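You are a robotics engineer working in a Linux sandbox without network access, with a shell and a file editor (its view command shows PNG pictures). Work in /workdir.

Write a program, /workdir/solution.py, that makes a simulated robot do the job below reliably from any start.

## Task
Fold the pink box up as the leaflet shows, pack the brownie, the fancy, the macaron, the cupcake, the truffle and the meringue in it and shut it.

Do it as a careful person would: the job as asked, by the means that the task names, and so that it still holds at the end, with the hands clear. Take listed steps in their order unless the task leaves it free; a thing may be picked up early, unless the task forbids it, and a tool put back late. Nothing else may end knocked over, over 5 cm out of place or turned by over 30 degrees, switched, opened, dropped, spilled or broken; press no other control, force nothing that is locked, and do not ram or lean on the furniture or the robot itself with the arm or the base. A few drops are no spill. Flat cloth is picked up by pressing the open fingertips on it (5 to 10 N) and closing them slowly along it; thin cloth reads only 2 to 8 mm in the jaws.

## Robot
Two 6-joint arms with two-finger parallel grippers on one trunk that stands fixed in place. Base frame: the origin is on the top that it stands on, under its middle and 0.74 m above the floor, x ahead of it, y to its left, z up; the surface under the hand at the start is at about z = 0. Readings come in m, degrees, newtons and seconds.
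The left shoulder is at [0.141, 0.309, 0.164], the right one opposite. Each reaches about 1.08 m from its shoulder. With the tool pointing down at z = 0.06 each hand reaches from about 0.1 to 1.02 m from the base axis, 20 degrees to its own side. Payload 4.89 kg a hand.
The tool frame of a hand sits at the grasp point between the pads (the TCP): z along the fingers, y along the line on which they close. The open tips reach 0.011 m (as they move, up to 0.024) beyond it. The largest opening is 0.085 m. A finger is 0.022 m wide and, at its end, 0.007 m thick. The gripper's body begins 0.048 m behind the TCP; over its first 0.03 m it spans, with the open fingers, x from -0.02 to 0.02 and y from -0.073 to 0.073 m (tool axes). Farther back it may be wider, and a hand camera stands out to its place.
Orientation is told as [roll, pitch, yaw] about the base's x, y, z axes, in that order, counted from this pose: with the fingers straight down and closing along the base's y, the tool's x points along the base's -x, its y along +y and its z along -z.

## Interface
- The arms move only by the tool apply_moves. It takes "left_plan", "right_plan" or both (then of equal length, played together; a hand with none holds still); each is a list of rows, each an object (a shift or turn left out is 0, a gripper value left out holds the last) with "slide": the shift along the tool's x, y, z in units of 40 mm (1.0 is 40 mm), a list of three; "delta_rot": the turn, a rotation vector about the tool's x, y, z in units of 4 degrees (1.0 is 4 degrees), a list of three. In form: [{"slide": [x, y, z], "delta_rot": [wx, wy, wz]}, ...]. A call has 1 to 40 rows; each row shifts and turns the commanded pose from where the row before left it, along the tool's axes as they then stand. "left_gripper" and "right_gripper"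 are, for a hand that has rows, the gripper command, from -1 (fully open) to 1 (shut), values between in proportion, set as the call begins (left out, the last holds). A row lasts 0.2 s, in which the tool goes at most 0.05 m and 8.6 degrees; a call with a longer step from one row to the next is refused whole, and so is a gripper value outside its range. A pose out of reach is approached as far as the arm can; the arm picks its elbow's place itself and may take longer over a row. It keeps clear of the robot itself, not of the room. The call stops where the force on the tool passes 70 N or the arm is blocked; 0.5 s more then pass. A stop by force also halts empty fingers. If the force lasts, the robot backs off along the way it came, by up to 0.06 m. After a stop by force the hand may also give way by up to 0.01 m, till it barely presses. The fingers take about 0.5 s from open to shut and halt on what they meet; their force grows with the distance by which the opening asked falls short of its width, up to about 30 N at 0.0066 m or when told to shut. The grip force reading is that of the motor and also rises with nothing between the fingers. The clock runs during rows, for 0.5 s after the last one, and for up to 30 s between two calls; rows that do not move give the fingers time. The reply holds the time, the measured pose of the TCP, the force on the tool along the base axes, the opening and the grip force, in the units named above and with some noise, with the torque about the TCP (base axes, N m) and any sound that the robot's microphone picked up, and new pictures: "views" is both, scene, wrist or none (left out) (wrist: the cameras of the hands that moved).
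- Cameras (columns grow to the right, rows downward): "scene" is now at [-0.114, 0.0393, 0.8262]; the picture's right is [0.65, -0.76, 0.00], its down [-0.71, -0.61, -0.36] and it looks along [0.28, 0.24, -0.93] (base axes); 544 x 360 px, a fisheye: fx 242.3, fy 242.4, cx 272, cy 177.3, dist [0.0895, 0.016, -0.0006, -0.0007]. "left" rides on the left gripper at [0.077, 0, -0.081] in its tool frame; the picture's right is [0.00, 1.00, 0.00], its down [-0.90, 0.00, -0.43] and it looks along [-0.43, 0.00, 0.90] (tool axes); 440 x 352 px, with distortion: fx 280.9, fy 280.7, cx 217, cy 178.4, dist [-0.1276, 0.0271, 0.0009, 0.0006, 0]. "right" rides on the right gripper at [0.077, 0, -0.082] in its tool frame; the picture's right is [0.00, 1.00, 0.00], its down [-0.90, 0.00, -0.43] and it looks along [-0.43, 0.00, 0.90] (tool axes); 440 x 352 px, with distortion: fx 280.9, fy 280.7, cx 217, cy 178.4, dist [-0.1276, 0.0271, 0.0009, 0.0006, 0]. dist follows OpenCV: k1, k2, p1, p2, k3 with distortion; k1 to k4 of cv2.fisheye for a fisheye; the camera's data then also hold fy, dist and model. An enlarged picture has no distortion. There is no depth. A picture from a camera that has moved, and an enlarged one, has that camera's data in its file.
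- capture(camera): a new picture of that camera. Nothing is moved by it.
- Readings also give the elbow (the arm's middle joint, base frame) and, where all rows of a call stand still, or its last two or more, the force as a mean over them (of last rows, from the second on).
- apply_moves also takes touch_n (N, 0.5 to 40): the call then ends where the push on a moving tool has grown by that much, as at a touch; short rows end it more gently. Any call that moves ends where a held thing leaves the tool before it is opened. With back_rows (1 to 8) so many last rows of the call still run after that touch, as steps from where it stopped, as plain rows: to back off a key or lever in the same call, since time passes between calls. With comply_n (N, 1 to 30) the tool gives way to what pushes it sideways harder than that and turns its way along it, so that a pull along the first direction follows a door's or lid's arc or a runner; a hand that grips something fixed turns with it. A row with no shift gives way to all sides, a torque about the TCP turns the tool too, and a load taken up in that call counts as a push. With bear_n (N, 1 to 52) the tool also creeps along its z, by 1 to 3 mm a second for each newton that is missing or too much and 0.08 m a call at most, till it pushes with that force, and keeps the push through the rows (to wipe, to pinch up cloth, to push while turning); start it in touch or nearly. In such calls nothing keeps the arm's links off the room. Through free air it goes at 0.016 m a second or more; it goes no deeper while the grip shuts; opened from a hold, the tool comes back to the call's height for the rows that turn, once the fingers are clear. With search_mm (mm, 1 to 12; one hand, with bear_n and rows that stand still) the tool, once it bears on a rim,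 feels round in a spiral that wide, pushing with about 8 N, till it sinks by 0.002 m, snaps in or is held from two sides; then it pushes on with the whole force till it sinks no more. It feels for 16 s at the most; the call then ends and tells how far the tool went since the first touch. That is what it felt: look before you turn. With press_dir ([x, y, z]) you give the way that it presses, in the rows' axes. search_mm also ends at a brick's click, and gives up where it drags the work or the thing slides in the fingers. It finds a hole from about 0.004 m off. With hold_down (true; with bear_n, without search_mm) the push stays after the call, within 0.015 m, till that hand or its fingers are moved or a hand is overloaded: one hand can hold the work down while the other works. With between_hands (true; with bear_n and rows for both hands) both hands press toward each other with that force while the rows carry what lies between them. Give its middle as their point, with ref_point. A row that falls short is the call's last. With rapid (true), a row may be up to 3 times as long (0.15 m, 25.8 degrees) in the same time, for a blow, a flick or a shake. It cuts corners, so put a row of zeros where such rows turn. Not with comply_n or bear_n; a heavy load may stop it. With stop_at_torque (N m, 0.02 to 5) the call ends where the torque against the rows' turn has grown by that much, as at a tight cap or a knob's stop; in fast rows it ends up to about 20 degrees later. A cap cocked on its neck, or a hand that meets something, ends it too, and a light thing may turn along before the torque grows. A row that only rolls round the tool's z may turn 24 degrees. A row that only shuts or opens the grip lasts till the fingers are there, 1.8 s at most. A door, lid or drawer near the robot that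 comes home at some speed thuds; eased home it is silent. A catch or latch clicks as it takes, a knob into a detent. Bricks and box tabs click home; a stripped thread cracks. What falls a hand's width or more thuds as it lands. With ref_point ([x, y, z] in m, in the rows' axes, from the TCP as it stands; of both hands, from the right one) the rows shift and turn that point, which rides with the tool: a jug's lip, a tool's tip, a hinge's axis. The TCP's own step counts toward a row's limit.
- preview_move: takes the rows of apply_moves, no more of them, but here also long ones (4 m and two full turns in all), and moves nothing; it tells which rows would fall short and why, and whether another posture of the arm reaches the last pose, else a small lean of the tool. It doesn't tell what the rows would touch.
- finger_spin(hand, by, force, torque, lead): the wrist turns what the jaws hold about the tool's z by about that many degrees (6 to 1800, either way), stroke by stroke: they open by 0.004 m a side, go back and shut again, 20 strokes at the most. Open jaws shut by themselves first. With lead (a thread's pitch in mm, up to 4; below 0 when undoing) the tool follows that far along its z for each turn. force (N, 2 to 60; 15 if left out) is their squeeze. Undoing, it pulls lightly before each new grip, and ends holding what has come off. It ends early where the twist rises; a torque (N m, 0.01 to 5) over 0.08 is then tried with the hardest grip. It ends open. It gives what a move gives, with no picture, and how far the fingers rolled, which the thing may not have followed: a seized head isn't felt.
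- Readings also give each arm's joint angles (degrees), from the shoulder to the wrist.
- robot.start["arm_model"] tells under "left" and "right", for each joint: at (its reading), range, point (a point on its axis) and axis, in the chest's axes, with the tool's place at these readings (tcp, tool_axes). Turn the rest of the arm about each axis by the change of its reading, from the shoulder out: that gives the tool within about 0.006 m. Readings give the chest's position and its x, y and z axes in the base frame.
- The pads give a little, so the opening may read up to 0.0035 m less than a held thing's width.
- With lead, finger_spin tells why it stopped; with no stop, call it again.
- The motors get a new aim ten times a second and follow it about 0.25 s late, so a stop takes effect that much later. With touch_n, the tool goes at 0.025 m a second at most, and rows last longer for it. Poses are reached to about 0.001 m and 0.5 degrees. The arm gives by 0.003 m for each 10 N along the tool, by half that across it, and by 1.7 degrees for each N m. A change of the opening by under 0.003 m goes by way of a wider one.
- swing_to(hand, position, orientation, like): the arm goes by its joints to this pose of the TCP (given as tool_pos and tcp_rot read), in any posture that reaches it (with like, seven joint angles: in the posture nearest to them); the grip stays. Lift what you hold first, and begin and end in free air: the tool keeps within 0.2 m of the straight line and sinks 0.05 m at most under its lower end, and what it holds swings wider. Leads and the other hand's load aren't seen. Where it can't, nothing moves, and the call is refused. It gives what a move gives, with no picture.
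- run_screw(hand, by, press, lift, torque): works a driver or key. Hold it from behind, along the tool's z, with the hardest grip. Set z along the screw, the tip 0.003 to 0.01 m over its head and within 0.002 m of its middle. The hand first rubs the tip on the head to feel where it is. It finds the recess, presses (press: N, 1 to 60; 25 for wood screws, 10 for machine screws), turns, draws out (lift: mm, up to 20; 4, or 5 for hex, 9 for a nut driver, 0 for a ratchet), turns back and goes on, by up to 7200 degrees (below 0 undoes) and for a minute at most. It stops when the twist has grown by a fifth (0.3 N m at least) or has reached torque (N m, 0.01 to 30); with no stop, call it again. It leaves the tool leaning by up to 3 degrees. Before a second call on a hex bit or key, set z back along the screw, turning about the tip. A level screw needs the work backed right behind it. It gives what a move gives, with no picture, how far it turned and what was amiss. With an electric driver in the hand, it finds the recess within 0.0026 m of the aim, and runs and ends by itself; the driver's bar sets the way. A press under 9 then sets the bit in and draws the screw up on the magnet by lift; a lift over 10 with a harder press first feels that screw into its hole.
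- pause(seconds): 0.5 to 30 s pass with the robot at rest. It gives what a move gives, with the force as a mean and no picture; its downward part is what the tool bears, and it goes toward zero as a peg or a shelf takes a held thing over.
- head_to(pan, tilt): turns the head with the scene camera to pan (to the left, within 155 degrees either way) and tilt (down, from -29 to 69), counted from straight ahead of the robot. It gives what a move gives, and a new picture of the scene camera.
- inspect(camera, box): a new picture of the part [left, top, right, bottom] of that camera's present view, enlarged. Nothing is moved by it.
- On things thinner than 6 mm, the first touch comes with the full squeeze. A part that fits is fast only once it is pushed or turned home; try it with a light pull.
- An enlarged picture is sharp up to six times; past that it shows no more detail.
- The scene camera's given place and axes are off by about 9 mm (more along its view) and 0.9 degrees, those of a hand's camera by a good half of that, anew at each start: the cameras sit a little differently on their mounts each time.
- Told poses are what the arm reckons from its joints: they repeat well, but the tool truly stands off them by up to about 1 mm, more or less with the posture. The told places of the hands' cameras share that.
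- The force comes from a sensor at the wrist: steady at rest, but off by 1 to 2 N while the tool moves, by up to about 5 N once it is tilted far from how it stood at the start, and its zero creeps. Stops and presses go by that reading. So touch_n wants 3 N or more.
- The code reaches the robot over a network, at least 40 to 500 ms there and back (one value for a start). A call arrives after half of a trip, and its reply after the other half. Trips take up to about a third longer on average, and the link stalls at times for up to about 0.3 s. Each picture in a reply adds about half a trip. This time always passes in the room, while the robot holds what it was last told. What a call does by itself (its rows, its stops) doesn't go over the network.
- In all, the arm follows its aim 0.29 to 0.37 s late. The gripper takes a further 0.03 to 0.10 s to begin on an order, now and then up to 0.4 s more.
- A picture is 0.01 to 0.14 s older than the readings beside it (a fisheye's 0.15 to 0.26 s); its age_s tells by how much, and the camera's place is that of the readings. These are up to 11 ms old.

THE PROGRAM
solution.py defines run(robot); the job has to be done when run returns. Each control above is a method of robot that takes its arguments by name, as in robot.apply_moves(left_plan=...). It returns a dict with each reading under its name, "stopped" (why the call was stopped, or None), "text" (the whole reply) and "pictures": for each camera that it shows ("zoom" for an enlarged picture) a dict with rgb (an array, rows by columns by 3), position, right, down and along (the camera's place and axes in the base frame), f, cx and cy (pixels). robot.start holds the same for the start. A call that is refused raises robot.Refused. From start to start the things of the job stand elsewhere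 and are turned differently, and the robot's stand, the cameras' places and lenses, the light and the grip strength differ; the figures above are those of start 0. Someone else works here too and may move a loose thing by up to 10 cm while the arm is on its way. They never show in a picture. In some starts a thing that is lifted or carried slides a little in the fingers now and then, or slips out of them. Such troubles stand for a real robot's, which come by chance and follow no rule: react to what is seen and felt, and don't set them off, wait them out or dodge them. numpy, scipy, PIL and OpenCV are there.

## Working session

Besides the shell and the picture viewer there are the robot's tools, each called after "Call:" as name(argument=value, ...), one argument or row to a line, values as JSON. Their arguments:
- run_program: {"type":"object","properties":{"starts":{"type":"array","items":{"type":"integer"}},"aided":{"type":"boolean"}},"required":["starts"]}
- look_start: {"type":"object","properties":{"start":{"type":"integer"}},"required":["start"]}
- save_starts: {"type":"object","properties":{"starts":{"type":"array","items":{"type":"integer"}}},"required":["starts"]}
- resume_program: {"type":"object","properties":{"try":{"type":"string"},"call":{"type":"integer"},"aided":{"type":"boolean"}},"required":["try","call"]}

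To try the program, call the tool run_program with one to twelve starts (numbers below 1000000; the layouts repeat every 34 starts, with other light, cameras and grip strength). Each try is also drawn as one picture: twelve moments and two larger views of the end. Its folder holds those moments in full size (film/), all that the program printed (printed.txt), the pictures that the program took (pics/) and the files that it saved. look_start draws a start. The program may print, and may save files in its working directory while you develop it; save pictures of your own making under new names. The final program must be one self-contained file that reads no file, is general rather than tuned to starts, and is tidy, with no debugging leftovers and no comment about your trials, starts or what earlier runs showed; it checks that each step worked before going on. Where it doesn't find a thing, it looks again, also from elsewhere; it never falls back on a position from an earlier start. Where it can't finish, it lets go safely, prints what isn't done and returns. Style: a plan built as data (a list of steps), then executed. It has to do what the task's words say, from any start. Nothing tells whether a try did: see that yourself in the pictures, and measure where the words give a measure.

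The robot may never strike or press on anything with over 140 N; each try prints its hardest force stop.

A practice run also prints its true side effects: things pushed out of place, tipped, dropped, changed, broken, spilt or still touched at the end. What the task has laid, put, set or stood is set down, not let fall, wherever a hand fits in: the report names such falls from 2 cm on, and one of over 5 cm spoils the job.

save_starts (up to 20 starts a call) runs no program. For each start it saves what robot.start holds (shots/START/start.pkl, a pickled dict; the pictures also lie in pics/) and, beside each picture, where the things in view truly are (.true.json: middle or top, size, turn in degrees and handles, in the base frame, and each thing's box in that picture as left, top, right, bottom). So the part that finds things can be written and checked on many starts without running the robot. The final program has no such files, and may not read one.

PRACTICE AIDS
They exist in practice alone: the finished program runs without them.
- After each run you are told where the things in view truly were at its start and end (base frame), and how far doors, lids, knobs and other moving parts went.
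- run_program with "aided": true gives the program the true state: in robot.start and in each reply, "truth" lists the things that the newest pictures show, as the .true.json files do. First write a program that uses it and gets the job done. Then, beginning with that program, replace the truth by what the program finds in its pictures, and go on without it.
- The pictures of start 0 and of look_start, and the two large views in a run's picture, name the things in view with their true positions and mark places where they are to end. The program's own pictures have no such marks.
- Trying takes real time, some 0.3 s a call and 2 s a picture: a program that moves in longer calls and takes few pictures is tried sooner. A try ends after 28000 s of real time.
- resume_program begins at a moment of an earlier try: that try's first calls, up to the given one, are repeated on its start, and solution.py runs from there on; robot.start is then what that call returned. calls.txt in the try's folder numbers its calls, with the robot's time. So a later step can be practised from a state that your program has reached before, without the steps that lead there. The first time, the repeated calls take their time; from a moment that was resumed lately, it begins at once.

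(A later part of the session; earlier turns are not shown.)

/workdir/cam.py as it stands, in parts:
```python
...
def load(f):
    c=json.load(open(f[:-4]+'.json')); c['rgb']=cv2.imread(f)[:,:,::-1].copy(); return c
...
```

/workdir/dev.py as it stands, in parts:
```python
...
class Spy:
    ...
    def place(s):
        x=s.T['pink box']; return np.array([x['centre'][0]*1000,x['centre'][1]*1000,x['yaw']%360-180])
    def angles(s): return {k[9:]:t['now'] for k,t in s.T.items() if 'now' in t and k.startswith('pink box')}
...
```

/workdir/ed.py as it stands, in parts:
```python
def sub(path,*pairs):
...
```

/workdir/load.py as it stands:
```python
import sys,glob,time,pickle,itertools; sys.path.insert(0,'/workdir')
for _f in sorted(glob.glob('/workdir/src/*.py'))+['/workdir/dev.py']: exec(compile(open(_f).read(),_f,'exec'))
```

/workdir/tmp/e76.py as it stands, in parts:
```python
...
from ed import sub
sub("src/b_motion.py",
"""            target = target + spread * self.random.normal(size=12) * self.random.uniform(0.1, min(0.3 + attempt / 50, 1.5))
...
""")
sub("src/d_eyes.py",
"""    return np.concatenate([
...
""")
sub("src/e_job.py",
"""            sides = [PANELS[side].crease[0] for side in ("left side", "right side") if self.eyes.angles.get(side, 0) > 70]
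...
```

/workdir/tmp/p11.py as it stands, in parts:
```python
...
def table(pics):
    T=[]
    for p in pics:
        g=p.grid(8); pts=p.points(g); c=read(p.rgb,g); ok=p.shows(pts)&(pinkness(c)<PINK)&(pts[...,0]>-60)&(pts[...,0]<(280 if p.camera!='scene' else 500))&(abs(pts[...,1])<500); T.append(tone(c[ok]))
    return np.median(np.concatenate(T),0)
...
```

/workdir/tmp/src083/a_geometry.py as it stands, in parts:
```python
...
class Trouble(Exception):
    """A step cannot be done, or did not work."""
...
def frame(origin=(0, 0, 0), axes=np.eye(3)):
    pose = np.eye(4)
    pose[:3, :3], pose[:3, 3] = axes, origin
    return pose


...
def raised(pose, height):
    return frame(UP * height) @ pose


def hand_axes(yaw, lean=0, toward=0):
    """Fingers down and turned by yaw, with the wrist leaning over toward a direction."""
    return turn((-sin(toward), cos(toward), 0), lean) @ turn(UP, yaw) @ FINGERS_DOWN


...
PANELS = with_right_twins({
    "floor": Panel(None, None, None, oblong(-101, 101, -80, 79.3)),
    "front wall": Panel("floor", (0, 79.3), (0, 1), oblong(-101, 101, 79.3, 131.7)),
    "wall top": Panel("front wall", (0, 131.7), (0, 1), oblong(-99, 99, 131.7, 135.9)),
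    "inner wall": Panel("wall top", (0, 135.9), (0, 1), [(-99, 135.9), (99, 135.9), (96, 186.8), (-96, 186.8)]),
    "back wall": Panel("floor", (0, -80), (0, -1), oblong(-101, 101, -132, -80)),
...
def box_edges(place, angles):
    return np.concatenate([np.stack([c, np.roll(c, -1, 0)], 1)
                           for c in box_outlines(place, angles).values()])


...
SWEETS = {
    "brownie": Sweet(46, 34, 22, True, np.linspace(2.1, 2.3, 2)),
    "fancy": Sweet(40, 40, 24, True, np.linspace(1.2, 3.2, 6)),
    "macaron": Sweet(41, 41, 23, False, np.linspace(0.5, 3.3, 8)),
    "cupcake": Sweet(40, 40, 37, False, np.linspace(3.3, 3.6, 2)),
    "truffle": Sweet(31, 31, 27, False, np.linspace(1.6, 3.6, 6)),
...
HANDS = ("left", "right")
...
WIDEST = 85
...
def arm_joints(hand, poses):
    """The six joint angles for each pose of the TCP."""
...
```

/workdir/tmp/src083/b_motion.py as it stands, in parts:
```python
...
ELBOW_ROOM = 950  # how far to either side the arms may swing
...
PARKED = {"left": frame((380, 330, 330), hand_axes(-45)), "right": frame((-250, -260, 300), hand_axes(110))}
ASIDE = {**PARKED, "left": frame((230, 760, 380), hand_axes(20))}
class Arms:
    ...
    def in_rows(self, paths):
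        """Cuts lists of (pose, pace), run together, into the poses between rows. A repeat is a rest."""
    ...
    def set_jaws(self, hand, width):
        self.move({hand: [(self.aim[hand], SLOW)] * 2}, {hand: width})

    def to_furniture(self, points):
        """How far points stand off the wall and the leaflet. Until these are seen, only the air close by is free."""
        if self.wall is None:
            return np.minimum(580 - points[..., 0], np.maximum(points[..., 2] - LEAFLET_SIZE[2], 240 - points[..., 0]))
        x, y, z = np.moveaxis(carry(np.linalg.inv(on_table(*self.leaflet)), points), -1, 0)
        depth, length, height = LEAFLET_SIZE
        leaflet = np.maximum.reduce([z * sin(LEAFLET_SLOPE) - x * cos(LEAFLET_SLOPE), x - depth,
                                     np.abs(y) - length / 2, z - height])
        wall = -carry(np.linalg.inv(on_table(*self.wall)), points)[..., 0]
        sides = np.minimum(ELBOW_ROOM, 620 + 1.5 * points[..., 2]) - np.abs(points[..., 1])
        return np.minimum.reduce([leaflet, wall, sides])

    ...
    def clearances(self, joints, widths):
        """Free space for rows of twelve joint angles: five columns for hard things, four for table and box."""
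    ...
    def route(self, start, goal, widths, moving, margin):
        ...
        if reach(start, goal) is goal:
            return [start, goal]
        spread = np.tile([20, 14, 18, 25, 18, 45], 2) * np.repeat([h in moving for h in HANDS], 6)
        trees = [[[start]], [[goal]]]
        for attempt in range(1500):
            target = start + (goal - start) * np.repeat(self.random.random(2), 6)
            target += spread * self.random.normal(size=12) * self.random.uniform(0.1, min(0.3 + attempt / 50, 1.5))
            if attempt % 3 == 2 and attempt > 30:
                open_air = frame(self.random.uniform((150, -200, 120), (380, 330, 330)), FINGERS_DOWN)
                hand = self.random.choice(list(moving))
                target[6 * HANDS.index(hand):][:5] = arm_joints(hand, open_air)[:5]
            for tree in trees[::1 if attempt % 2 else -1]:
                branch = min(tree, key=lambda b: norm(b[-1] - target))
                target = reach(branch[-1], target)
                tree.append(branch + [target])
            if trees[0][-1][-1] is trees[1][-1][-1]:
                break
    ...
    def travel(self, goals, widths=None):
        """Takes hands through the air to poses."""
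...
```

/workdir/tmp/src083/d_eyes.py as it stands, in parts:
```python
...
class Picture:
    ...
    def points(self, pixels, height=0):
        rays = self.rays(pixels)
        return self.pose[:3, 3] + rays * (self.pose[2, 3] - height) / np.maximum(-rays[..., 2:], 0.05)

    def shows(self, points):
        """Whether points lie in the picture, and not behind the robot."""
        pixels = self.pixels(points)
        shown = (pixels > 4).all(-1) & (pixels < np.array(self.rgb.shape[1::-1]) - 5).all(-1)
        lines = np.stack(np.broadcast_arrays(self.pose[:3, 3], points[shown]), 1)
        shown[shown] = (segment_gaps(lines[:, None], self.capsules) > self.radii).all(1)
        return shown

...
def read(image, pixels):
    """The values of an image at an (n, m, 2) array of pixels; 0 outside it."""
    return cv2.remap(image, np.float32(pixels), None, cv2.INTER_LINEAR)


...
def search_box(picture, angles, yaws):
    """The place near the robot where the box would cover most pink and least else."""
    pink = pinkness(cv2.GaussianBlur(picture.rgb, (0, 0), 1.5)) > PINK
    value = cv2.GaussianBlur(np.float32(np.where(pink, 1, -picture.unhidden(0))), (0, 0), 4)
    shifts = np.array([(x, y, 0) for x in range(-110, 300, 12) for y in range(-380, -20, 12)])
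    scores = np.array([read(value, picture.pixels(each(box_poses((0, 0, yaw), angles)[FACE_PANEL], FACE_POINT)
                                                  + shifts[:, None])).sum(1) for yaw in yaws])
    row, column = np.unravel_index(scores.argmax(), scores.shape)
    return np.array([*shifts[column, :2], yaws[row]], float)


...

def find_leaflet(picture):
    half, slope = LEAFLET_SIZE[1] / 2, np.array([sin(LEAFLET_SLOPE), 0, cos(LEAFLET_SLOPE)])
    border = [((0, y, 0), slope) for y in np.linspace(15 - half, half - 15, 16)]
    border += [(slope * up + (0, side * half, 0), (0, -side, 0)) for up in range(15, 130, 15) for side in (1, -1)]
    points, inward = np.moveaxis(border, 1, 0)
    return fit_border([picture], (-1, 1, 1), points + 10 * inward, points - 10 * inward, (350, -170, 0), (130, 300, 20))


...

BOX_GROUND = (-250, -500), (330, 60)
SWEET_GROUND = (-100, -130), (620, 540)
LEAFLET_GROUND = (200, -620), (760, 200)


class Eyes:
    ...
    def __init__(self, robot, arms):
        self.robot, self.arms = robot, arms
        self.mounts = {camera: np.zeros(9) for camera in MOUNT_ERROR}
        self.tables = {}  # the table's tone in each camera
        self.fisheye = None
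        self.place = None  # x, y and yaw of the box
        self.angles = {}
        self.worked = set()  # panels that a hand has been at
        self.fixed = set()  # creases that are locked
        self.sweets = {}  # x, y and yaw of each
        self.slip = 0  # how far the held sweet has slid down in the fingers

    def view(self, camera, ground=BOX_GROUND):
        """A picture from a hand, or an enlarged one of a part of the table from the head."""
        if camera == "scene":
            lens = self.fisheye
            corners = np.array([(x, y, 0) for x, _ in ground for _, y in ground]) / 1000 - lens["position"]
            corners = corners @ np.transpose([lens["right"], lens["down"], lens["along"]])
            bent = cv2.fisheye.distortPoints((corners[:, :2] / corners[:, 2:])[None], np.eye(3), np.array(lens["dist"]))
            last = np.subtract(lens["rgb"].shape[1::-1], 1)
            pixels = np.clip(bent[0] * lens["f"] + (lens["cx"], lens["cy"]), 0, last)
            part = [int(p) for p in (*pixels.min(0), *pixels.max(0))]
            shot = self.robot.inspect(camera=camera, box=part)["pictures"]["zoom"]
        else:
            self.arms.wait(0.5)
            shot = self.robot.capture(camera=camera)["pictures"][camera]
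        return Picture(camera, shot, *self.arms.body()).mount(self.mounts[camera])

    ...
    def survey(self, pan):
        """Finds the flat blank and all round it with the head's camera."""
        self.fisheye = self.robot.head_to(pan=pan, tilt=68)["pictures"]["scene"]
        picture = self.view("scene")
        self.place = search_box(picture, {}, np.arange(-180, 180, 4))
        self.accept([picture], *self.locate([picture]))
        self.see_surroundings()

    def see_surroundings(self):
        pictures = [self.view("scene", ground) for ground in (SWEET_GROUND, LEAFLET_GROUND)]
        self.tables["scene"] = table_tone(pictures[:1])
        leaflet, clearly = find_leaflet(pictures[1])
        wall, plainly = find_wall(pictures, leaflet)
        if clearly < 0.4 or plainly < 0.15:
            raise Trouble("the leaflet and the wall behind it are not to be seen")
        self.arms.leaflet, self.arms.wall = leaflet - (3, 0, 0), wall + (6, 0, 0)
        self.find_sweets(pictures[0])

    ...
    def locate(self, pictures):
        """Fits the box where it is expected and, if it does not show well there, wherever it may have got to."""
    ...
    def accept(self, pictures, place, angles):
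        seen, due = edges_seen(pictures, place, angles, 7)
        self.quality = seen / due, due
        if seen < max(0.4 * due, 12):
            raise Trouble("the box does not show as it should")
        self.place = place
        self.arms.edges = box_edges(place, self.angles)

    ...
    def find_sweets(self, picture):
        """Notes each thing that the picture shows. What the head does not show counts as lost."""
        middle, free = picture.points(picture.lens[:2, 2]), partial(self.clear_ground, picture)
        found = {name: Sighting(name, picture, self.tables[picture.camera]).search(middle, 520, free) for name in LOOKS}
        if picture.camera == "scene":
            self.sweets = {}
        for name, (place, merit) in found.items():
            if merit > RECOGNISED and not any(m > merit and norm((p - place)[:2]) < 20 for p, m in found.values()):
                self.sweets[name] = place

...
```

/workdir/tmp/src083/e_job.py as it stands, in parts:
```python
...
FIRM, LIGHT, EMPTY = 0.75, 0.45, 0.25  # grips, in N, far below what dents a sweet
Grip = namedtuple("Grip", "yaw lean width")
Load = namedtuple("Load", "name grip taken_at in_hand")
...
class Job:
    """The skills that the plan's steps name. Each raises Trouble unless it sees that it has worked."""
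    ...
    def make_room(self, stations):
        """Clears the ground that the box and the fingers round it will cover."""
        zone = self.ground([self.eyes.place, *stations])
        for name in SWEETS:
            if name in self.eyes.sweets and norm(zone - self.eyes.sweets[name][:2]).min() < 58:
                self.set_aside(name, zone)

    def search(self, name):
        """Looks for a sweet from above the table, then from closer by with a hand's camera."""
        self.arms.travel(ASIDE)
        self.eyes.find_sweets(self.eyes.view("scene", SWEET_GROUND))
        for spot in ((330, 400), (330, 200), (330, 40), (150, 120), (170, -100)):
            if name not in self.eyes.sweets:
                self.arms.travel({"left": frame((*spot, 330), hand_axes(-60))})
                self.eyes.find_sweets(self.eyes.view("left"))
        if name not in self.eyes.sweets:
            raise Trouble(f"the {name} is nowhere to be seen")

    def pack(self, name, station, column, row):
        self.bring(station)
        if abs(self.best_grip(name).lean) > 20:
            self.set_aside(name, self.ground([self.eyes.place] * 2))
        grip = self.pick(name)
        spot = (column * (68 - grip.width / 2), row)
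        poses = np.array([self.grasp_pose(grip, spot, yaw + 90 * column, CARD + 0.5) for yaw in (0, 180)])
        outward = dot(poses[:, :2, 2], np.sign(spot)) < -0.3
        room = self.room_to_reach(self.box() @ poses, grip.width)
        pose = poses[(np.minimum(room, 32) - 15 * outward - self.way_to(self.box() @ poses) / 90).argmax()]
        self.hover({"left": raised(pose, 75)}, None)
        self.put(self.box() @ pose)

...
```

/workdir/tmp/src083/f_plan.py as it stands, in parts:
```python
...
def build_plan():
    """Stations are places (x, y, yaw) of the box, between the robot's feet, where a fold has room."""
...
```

```bash
cd /workdir && cp -r src tmp/src084 && cat ed.py && cat tmp/p0.py | head -50 && python3 - <<'E'
from ed import sub
sub("src/b_motion.py","""        sides = np.minimum(ELBOW_ROOM, 620 + 1.5 * points[..., 2]) - np.abs(points[..., 1])
        return np.minimum.reduce([leaflet, wall, sides])""","""        beside_table = 690 + 1.5 * points[..., 2] - np.abs(points[..., 1] - 70)
        return np.minimum.reduce([leaflet, wall, beside_table, ELBOW_ROOM - np.abs(points[..., 1])])""")
sub("src/d_eyes.py","for y in range(-380, -20, 12)])","for y in range(-380, 380, 12)])")
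sub("src/d_eyes.py","def find_leaflet(picture):","def find_leaflet(picture, near):")
sub("src/d_eyes.py","(350, -170, 0), (130, 300, 20))","(350, near, 0), (130, 300, 20))")
sub("src/d_eyes.py","""BOX_GROUND = (-250, -500), (330, 60)
SWEET_GROUND = (-100, -130), (620, 540)
LEAFLET_GROUND = (200, -620), (760, 200)
""","""# Parts of the table, by two corners. The last two count y from the thing that they are round.
NEAR_GROUND = (-250, -500), (330, 500)
SWEET_GROUND = (-100, -130), (620, 540)
ROUND_BOX = np.array([(-250, -305), (330, 255)])
ROUND_LEAFLET = np.array([(200, -430), (760, 410)])
""")
sub("src/d_eyes.py","def view(self, camera, ground=BOX_GROUND):","def view(self, camera, ground=None):")
sub("src/d_eyes.py",'''        """A picture from a hand, or an enlarged one of a part of the table from the head."""
        if camera == "scene":
            lens = self.fisheye
''','''        """A picture from a hand, or an enlarged one from the head, of the box or of another part of the table."""
        if camera == "scene":
            lens, ground = self.fisheye, ROUND_BOX + (0, self.place[1]) if ground is None else ground
''')
sub("src/d_eyes.py","""        picture = self.view("scene")
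        self.place = search_box(picture, {}, np.arange(-180, 180, 4))
        self.accept([picture], *self.locate([picture]))
""","""        self.place = search_box(self.view("scene", NEAR_GROUND), {}, np.arange(-180, 180, 4))
        pictures = [self.view("scene")]
        self.accept(pictures, *self.locate(pictures))
""")
sub("src/d_eyes.py","""        pictures = [self.view("scene", ground) for ground in (SWEET_GROUND, LEAFLET_GROUND)]
""","""        near = (self.place if self.arms.leaflet is None else self.arms.leaflet)[1]
        pictures = [self.view("scene", ground) for ground in (SWEET_GROUND, ROUND_LEAFLET + (0, near))]
""")
sub("src/d_eyes.py","find_leaflet(pictures[1])","find_leaflet(pictures[1], near)")
sub("src/d_eyes.py",'''        """Notes each thing that the picture shows. What the head does not show counts as lost."""''','''        """Notes each thing that the picture shows. What the head should show and does not counts as lost."""''')
sub("src/d_eyes.py","""            self.sweets = {}
        for name, (place""","""            self.sweets = {name: p for name, p in self.sweets.items() if not free(np.array([(*p[:2], 15)]))[0]}
        for name, (place""")
sub("src/e_job.py",('    def search(self, name):','    def pack('),'''    def look_round(self, names):
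        """Takes a hand's camera over the table till it is known where all these things are."""
        for *spot, yaw in LOOKOUTS:
            if any(name not in self.eyes.sweets for name in names):
                self.arms.travel({"left": frame((*spot, 330), hand_axes(yaw + 25 * self.attempt))}, {"left": WIDEST})
                self.eyes.find_sweets(self.eyes.view("left"))

    def search(self, name):
        """Looks for a sweet with the head's camera, then from closer by."""
        self.arms.travel(ASIDE)
        self.eyes.find_sweets(self.eyes.view("scene", SWEET_GROUND))
        self.look_round([name])
        if name not in self.eyes.sweets:
            raise Trouble(f"the {name} is nowhere to be seen")

''')
sub("src/e_job.py","""Grip = namedtuple(""","""LOOKOUTS = [(330, 620, -60), (330, 400, -60), (330, 200, -60), (330, 40, -60), (150, 120, -60), (170, -100, -60),
            (100, 740, -90)]  # x, y and yaw of the left hand
Grip = namedtuple(""")
sub("src/e_job.py","""        zone = self.ground([self.eyes.place, *stations])
""","""        self.look_round(SWEETS)
        zone = self.ground([self.eyes.place, *stations])
""")
E
sed -n '/def look_round/,/def pack/p' src/e_job.py
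```

```text
def sub(path,*pairs):
    s=open('/workdir/'+path).read()
    for a,b in zip(pairs[::2],pairs[1::2]):
        if isinstance(a,tuple):
            i=s.index(a[0]); j=s.index(a[1],i) if a[1] else len(s); s=s[:i]+b+s[j:]
        else:
            assert s.count(a)>=1,('missing',a); s=s.replace(a,b)
    open('/workdir/'+path,'w').write(s)
exec(open('/workdir/load.py').read())
from looks import look,looks,mont
def bodies(p):
    C=[arm_shape(h,arm_joints(h,p['poses'][h]),p['widths'][h])[1][0] for h in HANDS]
    return np.concatenate(C+[MAST,FEET]),np.concatenate([RADII+2,RADII+2,MAST_RADII,FEET_RADII])
def P(p): return Picture(p['cam'],p,*bodies(p))
def calib(pics,place):
    cams=list(MOUNT_ERROR)
    def model(v):
        for p in pics: p.mount(v[3:].reshape(3,6)[cams.index(p.camera)])
        return box_poses(v[:3],{})
    v=fit_rim(pics,model,np.append(place,np.zeros(18)),np.concatenate([(50,50,10),*MOUNT_ERROR.values()]),(35,20,10,5,3,3)); model(v)
    return v[:3],dict(zip(cams,v[3:].reshape(3,6)))
def draw(p,place,angles,k=2):
    im=cv2.resize(p.rgb.clip(0,255).astype(np.uint8),None,fx=k,fy=k); poses=box_poses(place,angles); m=match_rim(p,poses,3.5)
    for q,s in zip(p.pixels(each(poses[RIM_PANEL[m.chosen]],m.faces)),m.support): cv2.circle(im,tuple(int(round(v)) for v in (q+.5)*k-.5),2,(0,255,0) if s>.6 else (255,255,0) if s>.25 else (255,0,0),-1)
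    return im
RUNS=['046_start3','049_start12','049_start17']+['056_start%d'%n for n in (0,3,4,13,14,19,21)]
    def look_round(self, names):
        """Takes a hand's camera over the table till it is known where all these things are."""
        for *spot, yaw in LOOKOUTS:
            if any(name not in self.eyes.sweets for name in names):
                self.arms.travel({"left": frame((*spot, 330), hand_axes(yaw + 25 * self.attempt))}, {"left": WIDEST})
                self.eyes.find_sweets(self.eyes.view("left"))

    def search(self, name):
        """Looks for a sweet with the head's camera, then from closer by."""
        self.arms.travel(ASIDE)
        self.eyes.find_sweets(self.eyes.view("scene", SWEET_GROUND))
        self.look_round([name])
        if name not in self.eyes.sweets:
            raise Trouble(f"the {name} is nowhere to be seen")

    def pack(self, name, station, column, row):
```

```bash
cd /workdir && cat > tmp/dry.py <<'E'
exec(open('/workdir/load.py').read())
class Fake:
    Refused=KeyError
    def __init__(s,n):
        s.start=pickle.load(open(f'/workdir/shots/{n}/start.pkl','rb')); s.start['text']=''
    def preview_move(s,**k): return {'text':''}
class A2(Arms):
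    def pose(s,h): return s.aim[h] if hasattr(s,'aim') else super().pose(h)
    def opening(s,h): return 3
    def force(s,h): return np.array([0,0,20.])
    def wait(s,t): return s.reply
    def grip(s,h): return 1 if s.width[h]>12 else 0
    def move(s,paths,widths=None,**k):
        P=s.in_rows(paths); s.width.update(widths or {})
        n=len(next(iter(P.values()))); J=np.hstack([arm_joints(h,P[h]) if h in P else np.tile(arm_joints(h,s.aim[h]),(n,1)) for h in HANDS])
        s.worst=np.minimum(s.worst,s.clearances(J,s.width)[:,:5].min(0)); s.rows+=n
        s.aim.update({h:p[-1] for h,p in P.items()})
class E2(Eyes):
    def survey(s,pan): s.place=np.array(CASE['box'],float); s.arms.leaflet=np.array(CASE['leaf'],float); s.arms.wall=np.array([CASE['wall'],0,0.]); s.sweets={k:np.array(v,float) for k,v in CASE['sweets'].items() if k!='truffle'}; s.arms.edges=box_edges(s.place,{})
    def view(s,c,g=None):
        if c!='scene': print('   view',c,s.arms.aim[c][:3,3])
        return namedtuple('V','camera')(c)
    def calibrate(s,v): pass
    def find_sweets(s,p):
        s.n=getattr(s,'n',0)+1
        if s.n==len(LOOKOUTS): s.sweets['truffle']=np.array(CASE['sweets']['truffle'],float)
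    def see_box(s,*names):
        for n in names:
            if n!='lid': s.angles[n]=45 if n in('lid flap','front wall') else 92
            if n=='front wall': s.arms.clicks=2
        s.arms.edges=box_edges(s.place,s.angles)
    def see_sweet(s,n): return s.sweets[n]
    def holds(s,*a): return True
Arms,Eyes=A2,E2
CASES={28:dict(box=(107,198,5),leaf=(294,143,0),wall=600,sweets=dict(cupcake=(494,446,0),meringue=(363,641,0),plug=(250,640,0),brownie=(300,480,30),fancy=(150,560,10),macaron=(30,600,0),truffle=(450,560,0))),
 24:dict(box=(59,-162,-3),leaf=(311,-143,4),wall=600,sweets=dict(brownie=(266,258,-40),cupcake=(539,260,0),macaron=(34,156,0),meringue=(328,165,0),plug=(250,440,0),truffle=(329,540,0),fancy=(120,260,0)))}
n=int(sys.argv[1]); CASE=CASES[n]; job=Job(Fake(n)); _bg=Job.best_grip; _bd=Job.best_drag
def bg(s,nm): g=_bg(s,nm); print('   grip',g); return g
def bd(s,g,st): r=_bd(s,g,st); print('   drag',r[0],r[1][:2,3],r[2],st); return r
Job.best_grip=bg; Job.best_drag=bd
for st in build_plan():
    job.arms.worst=np.full(5,999.); job.arms.rows=0; t=time.time()
    try: st.skill(job,**st.settings)
    except Trouble as e: print('  TROUBLE',e)
    print(st.goal,job.arms.worst.round(),job.arms.rows,f'{time.time()-t:.0f}s',flush=True)
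E
export OMP_NUM_THREADS=1; python3 tmp/dry.py 24 > tmp/dry24.txt 2>&1 & timeout 200 python3 tmp/dry.py 28; wait; grep -v "^   " tmp/dry24.txt | tail -9; grep -A9 "measure" tmp/dry24.txt
```

```text
find the things [ 18.  91. -47.  30. 227.] 26 2s
   view left [252.1 260.9  99.2]
   view left [235.3 108.8 154.2]
   view left [237.9  79.   99.2]
   view left [252.1 260.9 174.2]
   view right [254.7 231.  174.2]
   view right [237.9  79.   99.2]
   view right [235.3 108.8 154.2]
   view right [257.3 201.1  99.2]
measure the blank [28. 62. 62. 29. 29.] 204 5s
   view left [330. 620. 330.]
   view left [330. 400. 330.]
   view left [330. 200. 330.]
   view left [330.  40. 330.]
   view left [150. 120. 330.]
   view left [ 170. -100.  330.]
   view left [100. 740. 330.]
make room for folding [ 36.  80. 227.  91. 199.] 82 0s
   drag left [ 128. -107.] 26 [  80. -195.    0.]
fold the left side [ 34.  56. 208.  43.  32.] 156 1s
   drag right [101.  40.] 40 [  97. -184.    7.]
fold the right side [28. 89. 76. 27. 31.] 132 0s
   drag right [101.   0.] 40 [  55. -195.   18.]
fold the right front ear [28. 82. 85. 49. 49.] 99 1s
fold the left back ear [100.  83. 279.  53.  44.] 49 0s
   drag left [101.  40.] 40 [  52. -185.  -64.]
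fold the left front ear [118.  56. 227.  56.  35.] 95 0s
fold the right back ear [ 69.  75. 241.  46.  66.] 45 0s
   drag left [101.  40.] 40 [ 108. -182.  -35.]
raise and lock the front wall [ 49.  45. 188.  40.  37.] 197 0s
   drag left [ 0. 77.] 40 [ 108. -197. -116.]
fold the left lid wing [100.  39. 227.  48.  33.] 90 0s
   drag left [ 0. 77.] 40 [ 106. -150.  -62.]
fold the right lid wing [ 94.  46. 227.  42.  43.] 98 0s
   drag right [ 0. 77.] 40 [ 146. -198.  -98.]
fold the lid flap [28. 45. 84. 30. 39.] 115 1s
   drag left [ 0. 77.] 40 [ 135. -190.  -90.]
   grip Grip(yaw=np.float64(30.0), lean=12, width=34)
   grip Grip(yaw=np.float64(30.0), lean=12, width=34)
pack the brownie [ 30.  51. 227.  91.  67.] 144 2s
   grip Grip(yaw=np.float64(10.0), lean=30, width=40)
   grip Grip(yaw=np.float64(10.0), lean=30, width=40)
   grip Grip(yaw=np.float64(0.0), lean=0, width=40)
pack the fancy [ 34.  30. 222.  90.  40.] 168 1s
   grip Grip(yaw=np.float64(60.0), lean=20, width=41)
   grip Grip(yaw=np.float64(60.0), lean=20, width=41)
pack the macaron [ 28.  33. 198.  87.  39.] 120 3s
   grip Grip(yaw=np.float64(330.0), lean=-12, width=40)
   grip Grip(yaw=np.float64(330.0), lean=-12, width=40)
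  TROUBLE no free way for the arms
pack the cupcake [ 32.  38. 184.  84. 142.] 73 23s
   grip Grip(yaw=np.float64(345.0), lean=0, width=31)
   grip Grip(yaw=np.float64(345.0), lean=0, width=31)
pack the truffle [ 26.  67. 171.  87.  95.] 101 3s
   grip Grip(yaw=np.float64(0.0), lean=0, width=40)
   grip Grip(yaw=np.float64(0.0), lean=0, width=40)
pack the meringue [ 34.  44. 210.  85.  96.] 111 3s
   drag left [ 0. 77.] 40 [ 106. -195.  -90.]
shut the lid [ 68.  91. 193.  42.  12.] 160 0s
take the hands away [ 38.  91. 211.  63.  93.] 18 0s
fold the lid flap [28. 45. 69. 30. 39.] 110 1s
pack the brownie [ 30.  31. 227.  91.  67.] 124 0s
pack the fancy [115.  35. 227.  91.  52.] 129 0s
pack the macaron [ 97.  30. 222.  87.  51.] 82 0s
pack the cupcake [ 34.  65. 204.  89.  56.] 110 1s
pack the truffle [ 30.  61. 223.  87.  56.] 103 1s
pack the meringue [ 31.  87. 227.  83.  96.] 92 1s
shut the lid [ 52.  91. 193.  42.  12.] 160 0s
take the hands away [ 38.  91. 211.  63.  93.] 18 0s
measure the blank [ 40.  59. 148.  33.  35.] 185 3s
   view left [330. 620. 330.]
   view left [330. 400. 330.]
   view left [330. 200. 330.]
   view left [330.  40. 330.]
   view left [150. 120. 330.]
   view left [ 170. -100.  330.]
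   view left [100. 740. 330.]
make room for folding [ 31.  80. 227.  91. 199.] 82 0s
   drag right [128. 106.] 26 [  80. -195.    0.]
```

```bash
cd /workdir && cat > tmp/dry2.py <<'E'
src=open('/workdir/tmp/dry.py').read().split('n=int(sys.argv')[0]
exec(src)
CASE=CASES[28]; job=Job(Fake(28)); job.eyes.survey(0); A=job.arms; A.worst=np.full(5,999.); A.rows=0
job.eyes.place=np.array([135.,-190,-90]); job.eyes.angles={n:90 for n in PANELS if n not in('floor','back wall','lid')}; job.eyes.see_box(); A.aim.update(PARKED); A.width['right']=0
rg=np.random.default_rng(int(sys.argv[1])); _r=Arms.route; cnt=[0]
_c=Arms.clearances
def cl(s,*a): cnt[0]+=1; return _c(s,*a)
Arms.clearances=cl
def rt(s,a,b,*k):
    cnt[0]=0
    try: return _r(s,a,b,*k)
    finally: print(cnt[0],end=' '); (cnt[0]>1500) and print(a[:6],b[:6],s.clearances(np.array([a,b]),k[0])[:,[0,1,4,5,6]])
Arms.route=rt
for i in range(14):
    p=np.array([494,446,0.]) if i==1 else np.array([rg.uniform(200,520),rg.uniform(410,640),0]); job.eyes.sweets={'cupcake':p}; A.rows=0; print(p[:2],end=' ')
    try: job.pack('cupcake',(135,-190,-90),*[(-1,32),(1,32),(0,22)][i%3])
    except Trouble as e: print('TROUBLE',e,end=''); job.held=None; A.aim.update(PARKED)
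    print(' rows',A.rows,flush=True)
E
export OMP_NUM_THREADS=1; timeout 280 python3 tmp/dry2.py 1 > tmp/o1.txt & timeout 280 python3 tmp/dry2.py 0; wait; cat tmp/o1.txt
```

```text
[403.8 472.1] 30 988  rows 112
[494. 446.] 286 3002 [-27.7  -1.  136.2 141.8  79.9 -57.1] [  64.9   30.6   86.8  112.2   79.1 -115.6] [[ 39.   98.9 447.2  10.2  99. ]
 [136.4  99.5  87.9  29.3  37. ]]
TROUBLE no free way for the arms rows 77
[213.1 413.8] 103 489 19 2  rows 247
[460.2 619.9] 1171 842  rows 146
[394.1 577.8] 554 1547 [-46.5  -6.5 138.3 131.8  90.  -46.5] [ 69.2  29.6  89.3 118.9  90.   69.2] [[116.6  91.1 448.7   8.1  99. ]
 [143.5  91.1  75.8  27.2  35.4]]
 rows 123
[374.  625.1] 453 1137  rows 127
[461.1 410.6] 1936 [ 68.4  23.7  98.4 122.2  90.  -21.6] [ -31.5   -5.1  135.1  124.1   70.9 -107.5] [[126.2  91.1 116.5  30.7  32.5]
 [ 34.9 105.4 430.2  26.7  99. ]]
806  rows 134
[474.4 417.7] 1242 1375  rows 146
[433.5 450.4] 718 497  rows 127
[476.2 534.5] 714 846  rows 124
[295.9 507.2] 193 484  rows 109
[209.1 438.6] 198 204 15 2  rows 251
[414.6 558.9] 873 1371  rows 114
[396.9 498.2] 550 859  rows 118
[363.8 628.6] 2 993  rows 111
[494. 446.] 286 3002 [-27.7  -1.  136.2 141.8  79.9 -57.1] [  64.9   30.6   86.8  112.2   79.1 -115.6] [[ 39.   98.9 447.2  10.2  99. ]
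 [136.4  99.5  87.9  29.3  37. ]]
TROUBLE no free way for the arms rows 77
[246.1 628.2] 2 292  rows 105
[299.8 507.4] 169 607  rows 113
[464.9 504.1] 955 836  rows 123
[375.9 416.3] 249 1714 [ -43.2  -23.1  149.7  121.8   70.6 -104. ] [ 64.9  18.2 114.8 151.2  81.7 -23.8] [[ 40.5  82.8 336.7  11.3  99. ]
 [135.   97.6 152.9  30.4  38.1]]
 rows 115
[441.1 533.8] 1650 [ 64.9  18.2 114.8 151.2  81.7 -23.8] [-36.3  -3.6 133.4 129.8  90.  -36.3] [[127.8  97.6 152.9  33.8  35.2]
 [ 91.3  91.1 447.6  23.6  99. ]]
201  rows 122
[305.5 591.3] 516 806  rows 128
[297.  514.3] 289 247  rows 119
[242.9 502.7] 151 137  rows 117
[265.1 470.3] 272 379  rows 119
[440.1 474.5] 805 1533 [-28.6  -4.2 136.3 132.1  90.  -28.6] [ 68.4  23.7  98.4 122.2  90.  -21.6] [[ 51.1  91.1 430.9   8.1  99. ]
 [133.2  91.1 116.5  27.2  35.6]]
 rows 133
[355.3 635.6] 176 401  rows 123
[507.7 576.7] 866 495  rows 120
```

```bash
cd /workdir && python3 - <<'E'
from ed import sub
sub("src/b_motion.py","uniform((150, -200, 120), (380, 330, 330))","uniform((150, -200, 120), (420, 620, 380))")
E
export OMP_NUM_THREADS=1; timeout 280 python3 tmp/dry2.py 1 > tmp/o1.txt & timeout 280 python3 tmp/dry2.py 0 | cut -c1-50|paste -sd' '; wait; cut -c1-50 tmp/o1.txt|paste -sd' '
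```

```text
[403.8 472.1] 30 198  rows 112 [494. 446.] 310 437  rows 119 [213.1 413.8] 386 153 15 2  rows 253 [460.2 619.9] 189 151  rows 130 [394.1 577.8] 174 237  rows 116 [374.  625.1] 262 216  rows 121 [461.1 410.6] 242 372  rows 117 [474.4 417.7] 338 220  rows 127 [433.5 450.4] 380 314  rows 127 [476.2 534.5] 406 150  rows 125 [295.9 507.2] 163 127  rows 123 [209.1 438.6] 211 179 15 2  rows 249 [414.6 558.9] 784 216  rows 118 [396.9 498.2] 194 236  rows 128
[363.8 628.6] 2 260  rows 108 [494. 446.] 263 437  rows 120 [246.1 628.2] 271 168  rows 126 [299.8 507.4] 272 212  rows 113 [464.9 504.1] 187 146  rows 122 [375.9 416.3] 129 168  rows 132 [441.1 533.8] 177 324  rows 116 [305.5 591.3] 223 222  rows 119 [297.  514.3] 512 114  rows 124 [242.9 502.7] 121 155  rows 121 [265.1 470.3] 176 156  rows 123 [440.1 474.5] 379 274  rows 122 [355.3 635.6] 357 147  rows 127 [507.7 576.7] 160 148  rows 116
```

```bash
cd /workdir && cat mk.sh; cat > e25.py <<'E'

_run2=run
def run(robot):
    if robot.start.get('time_s',999)<100: return _run2(robot)
    R=Spy(robot); A=Arms(R); print(A.aim['left'][:3,3],R.T.get('brownie'))
    for w in (54,47.1,43.9): A.set_jaws('left',w)
    A.grip('left'); print(R.T.get('brownie'))
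    A.set_jaws('left',54); A.move({'left':[(raised(A.aim['left'],60),30)]}); A.set_jaws('left',0); A.wait(.5)
E
./mk.sh dev.py log.py e25.py; python3 tmp/lint.py | grep -v "unused local"
```

```text
#!/bin/bash
if [ $# = 0 ]; then cat src/*.py | grep -v 'self.quality' > solution.py; else cat src/*.py "$@" > solution.py; fi
python3 -m py_compile solution.py && echo built
built
unused globals ['p', 'time']
unused methods/attrs ['__getattr__']
unknown []
```

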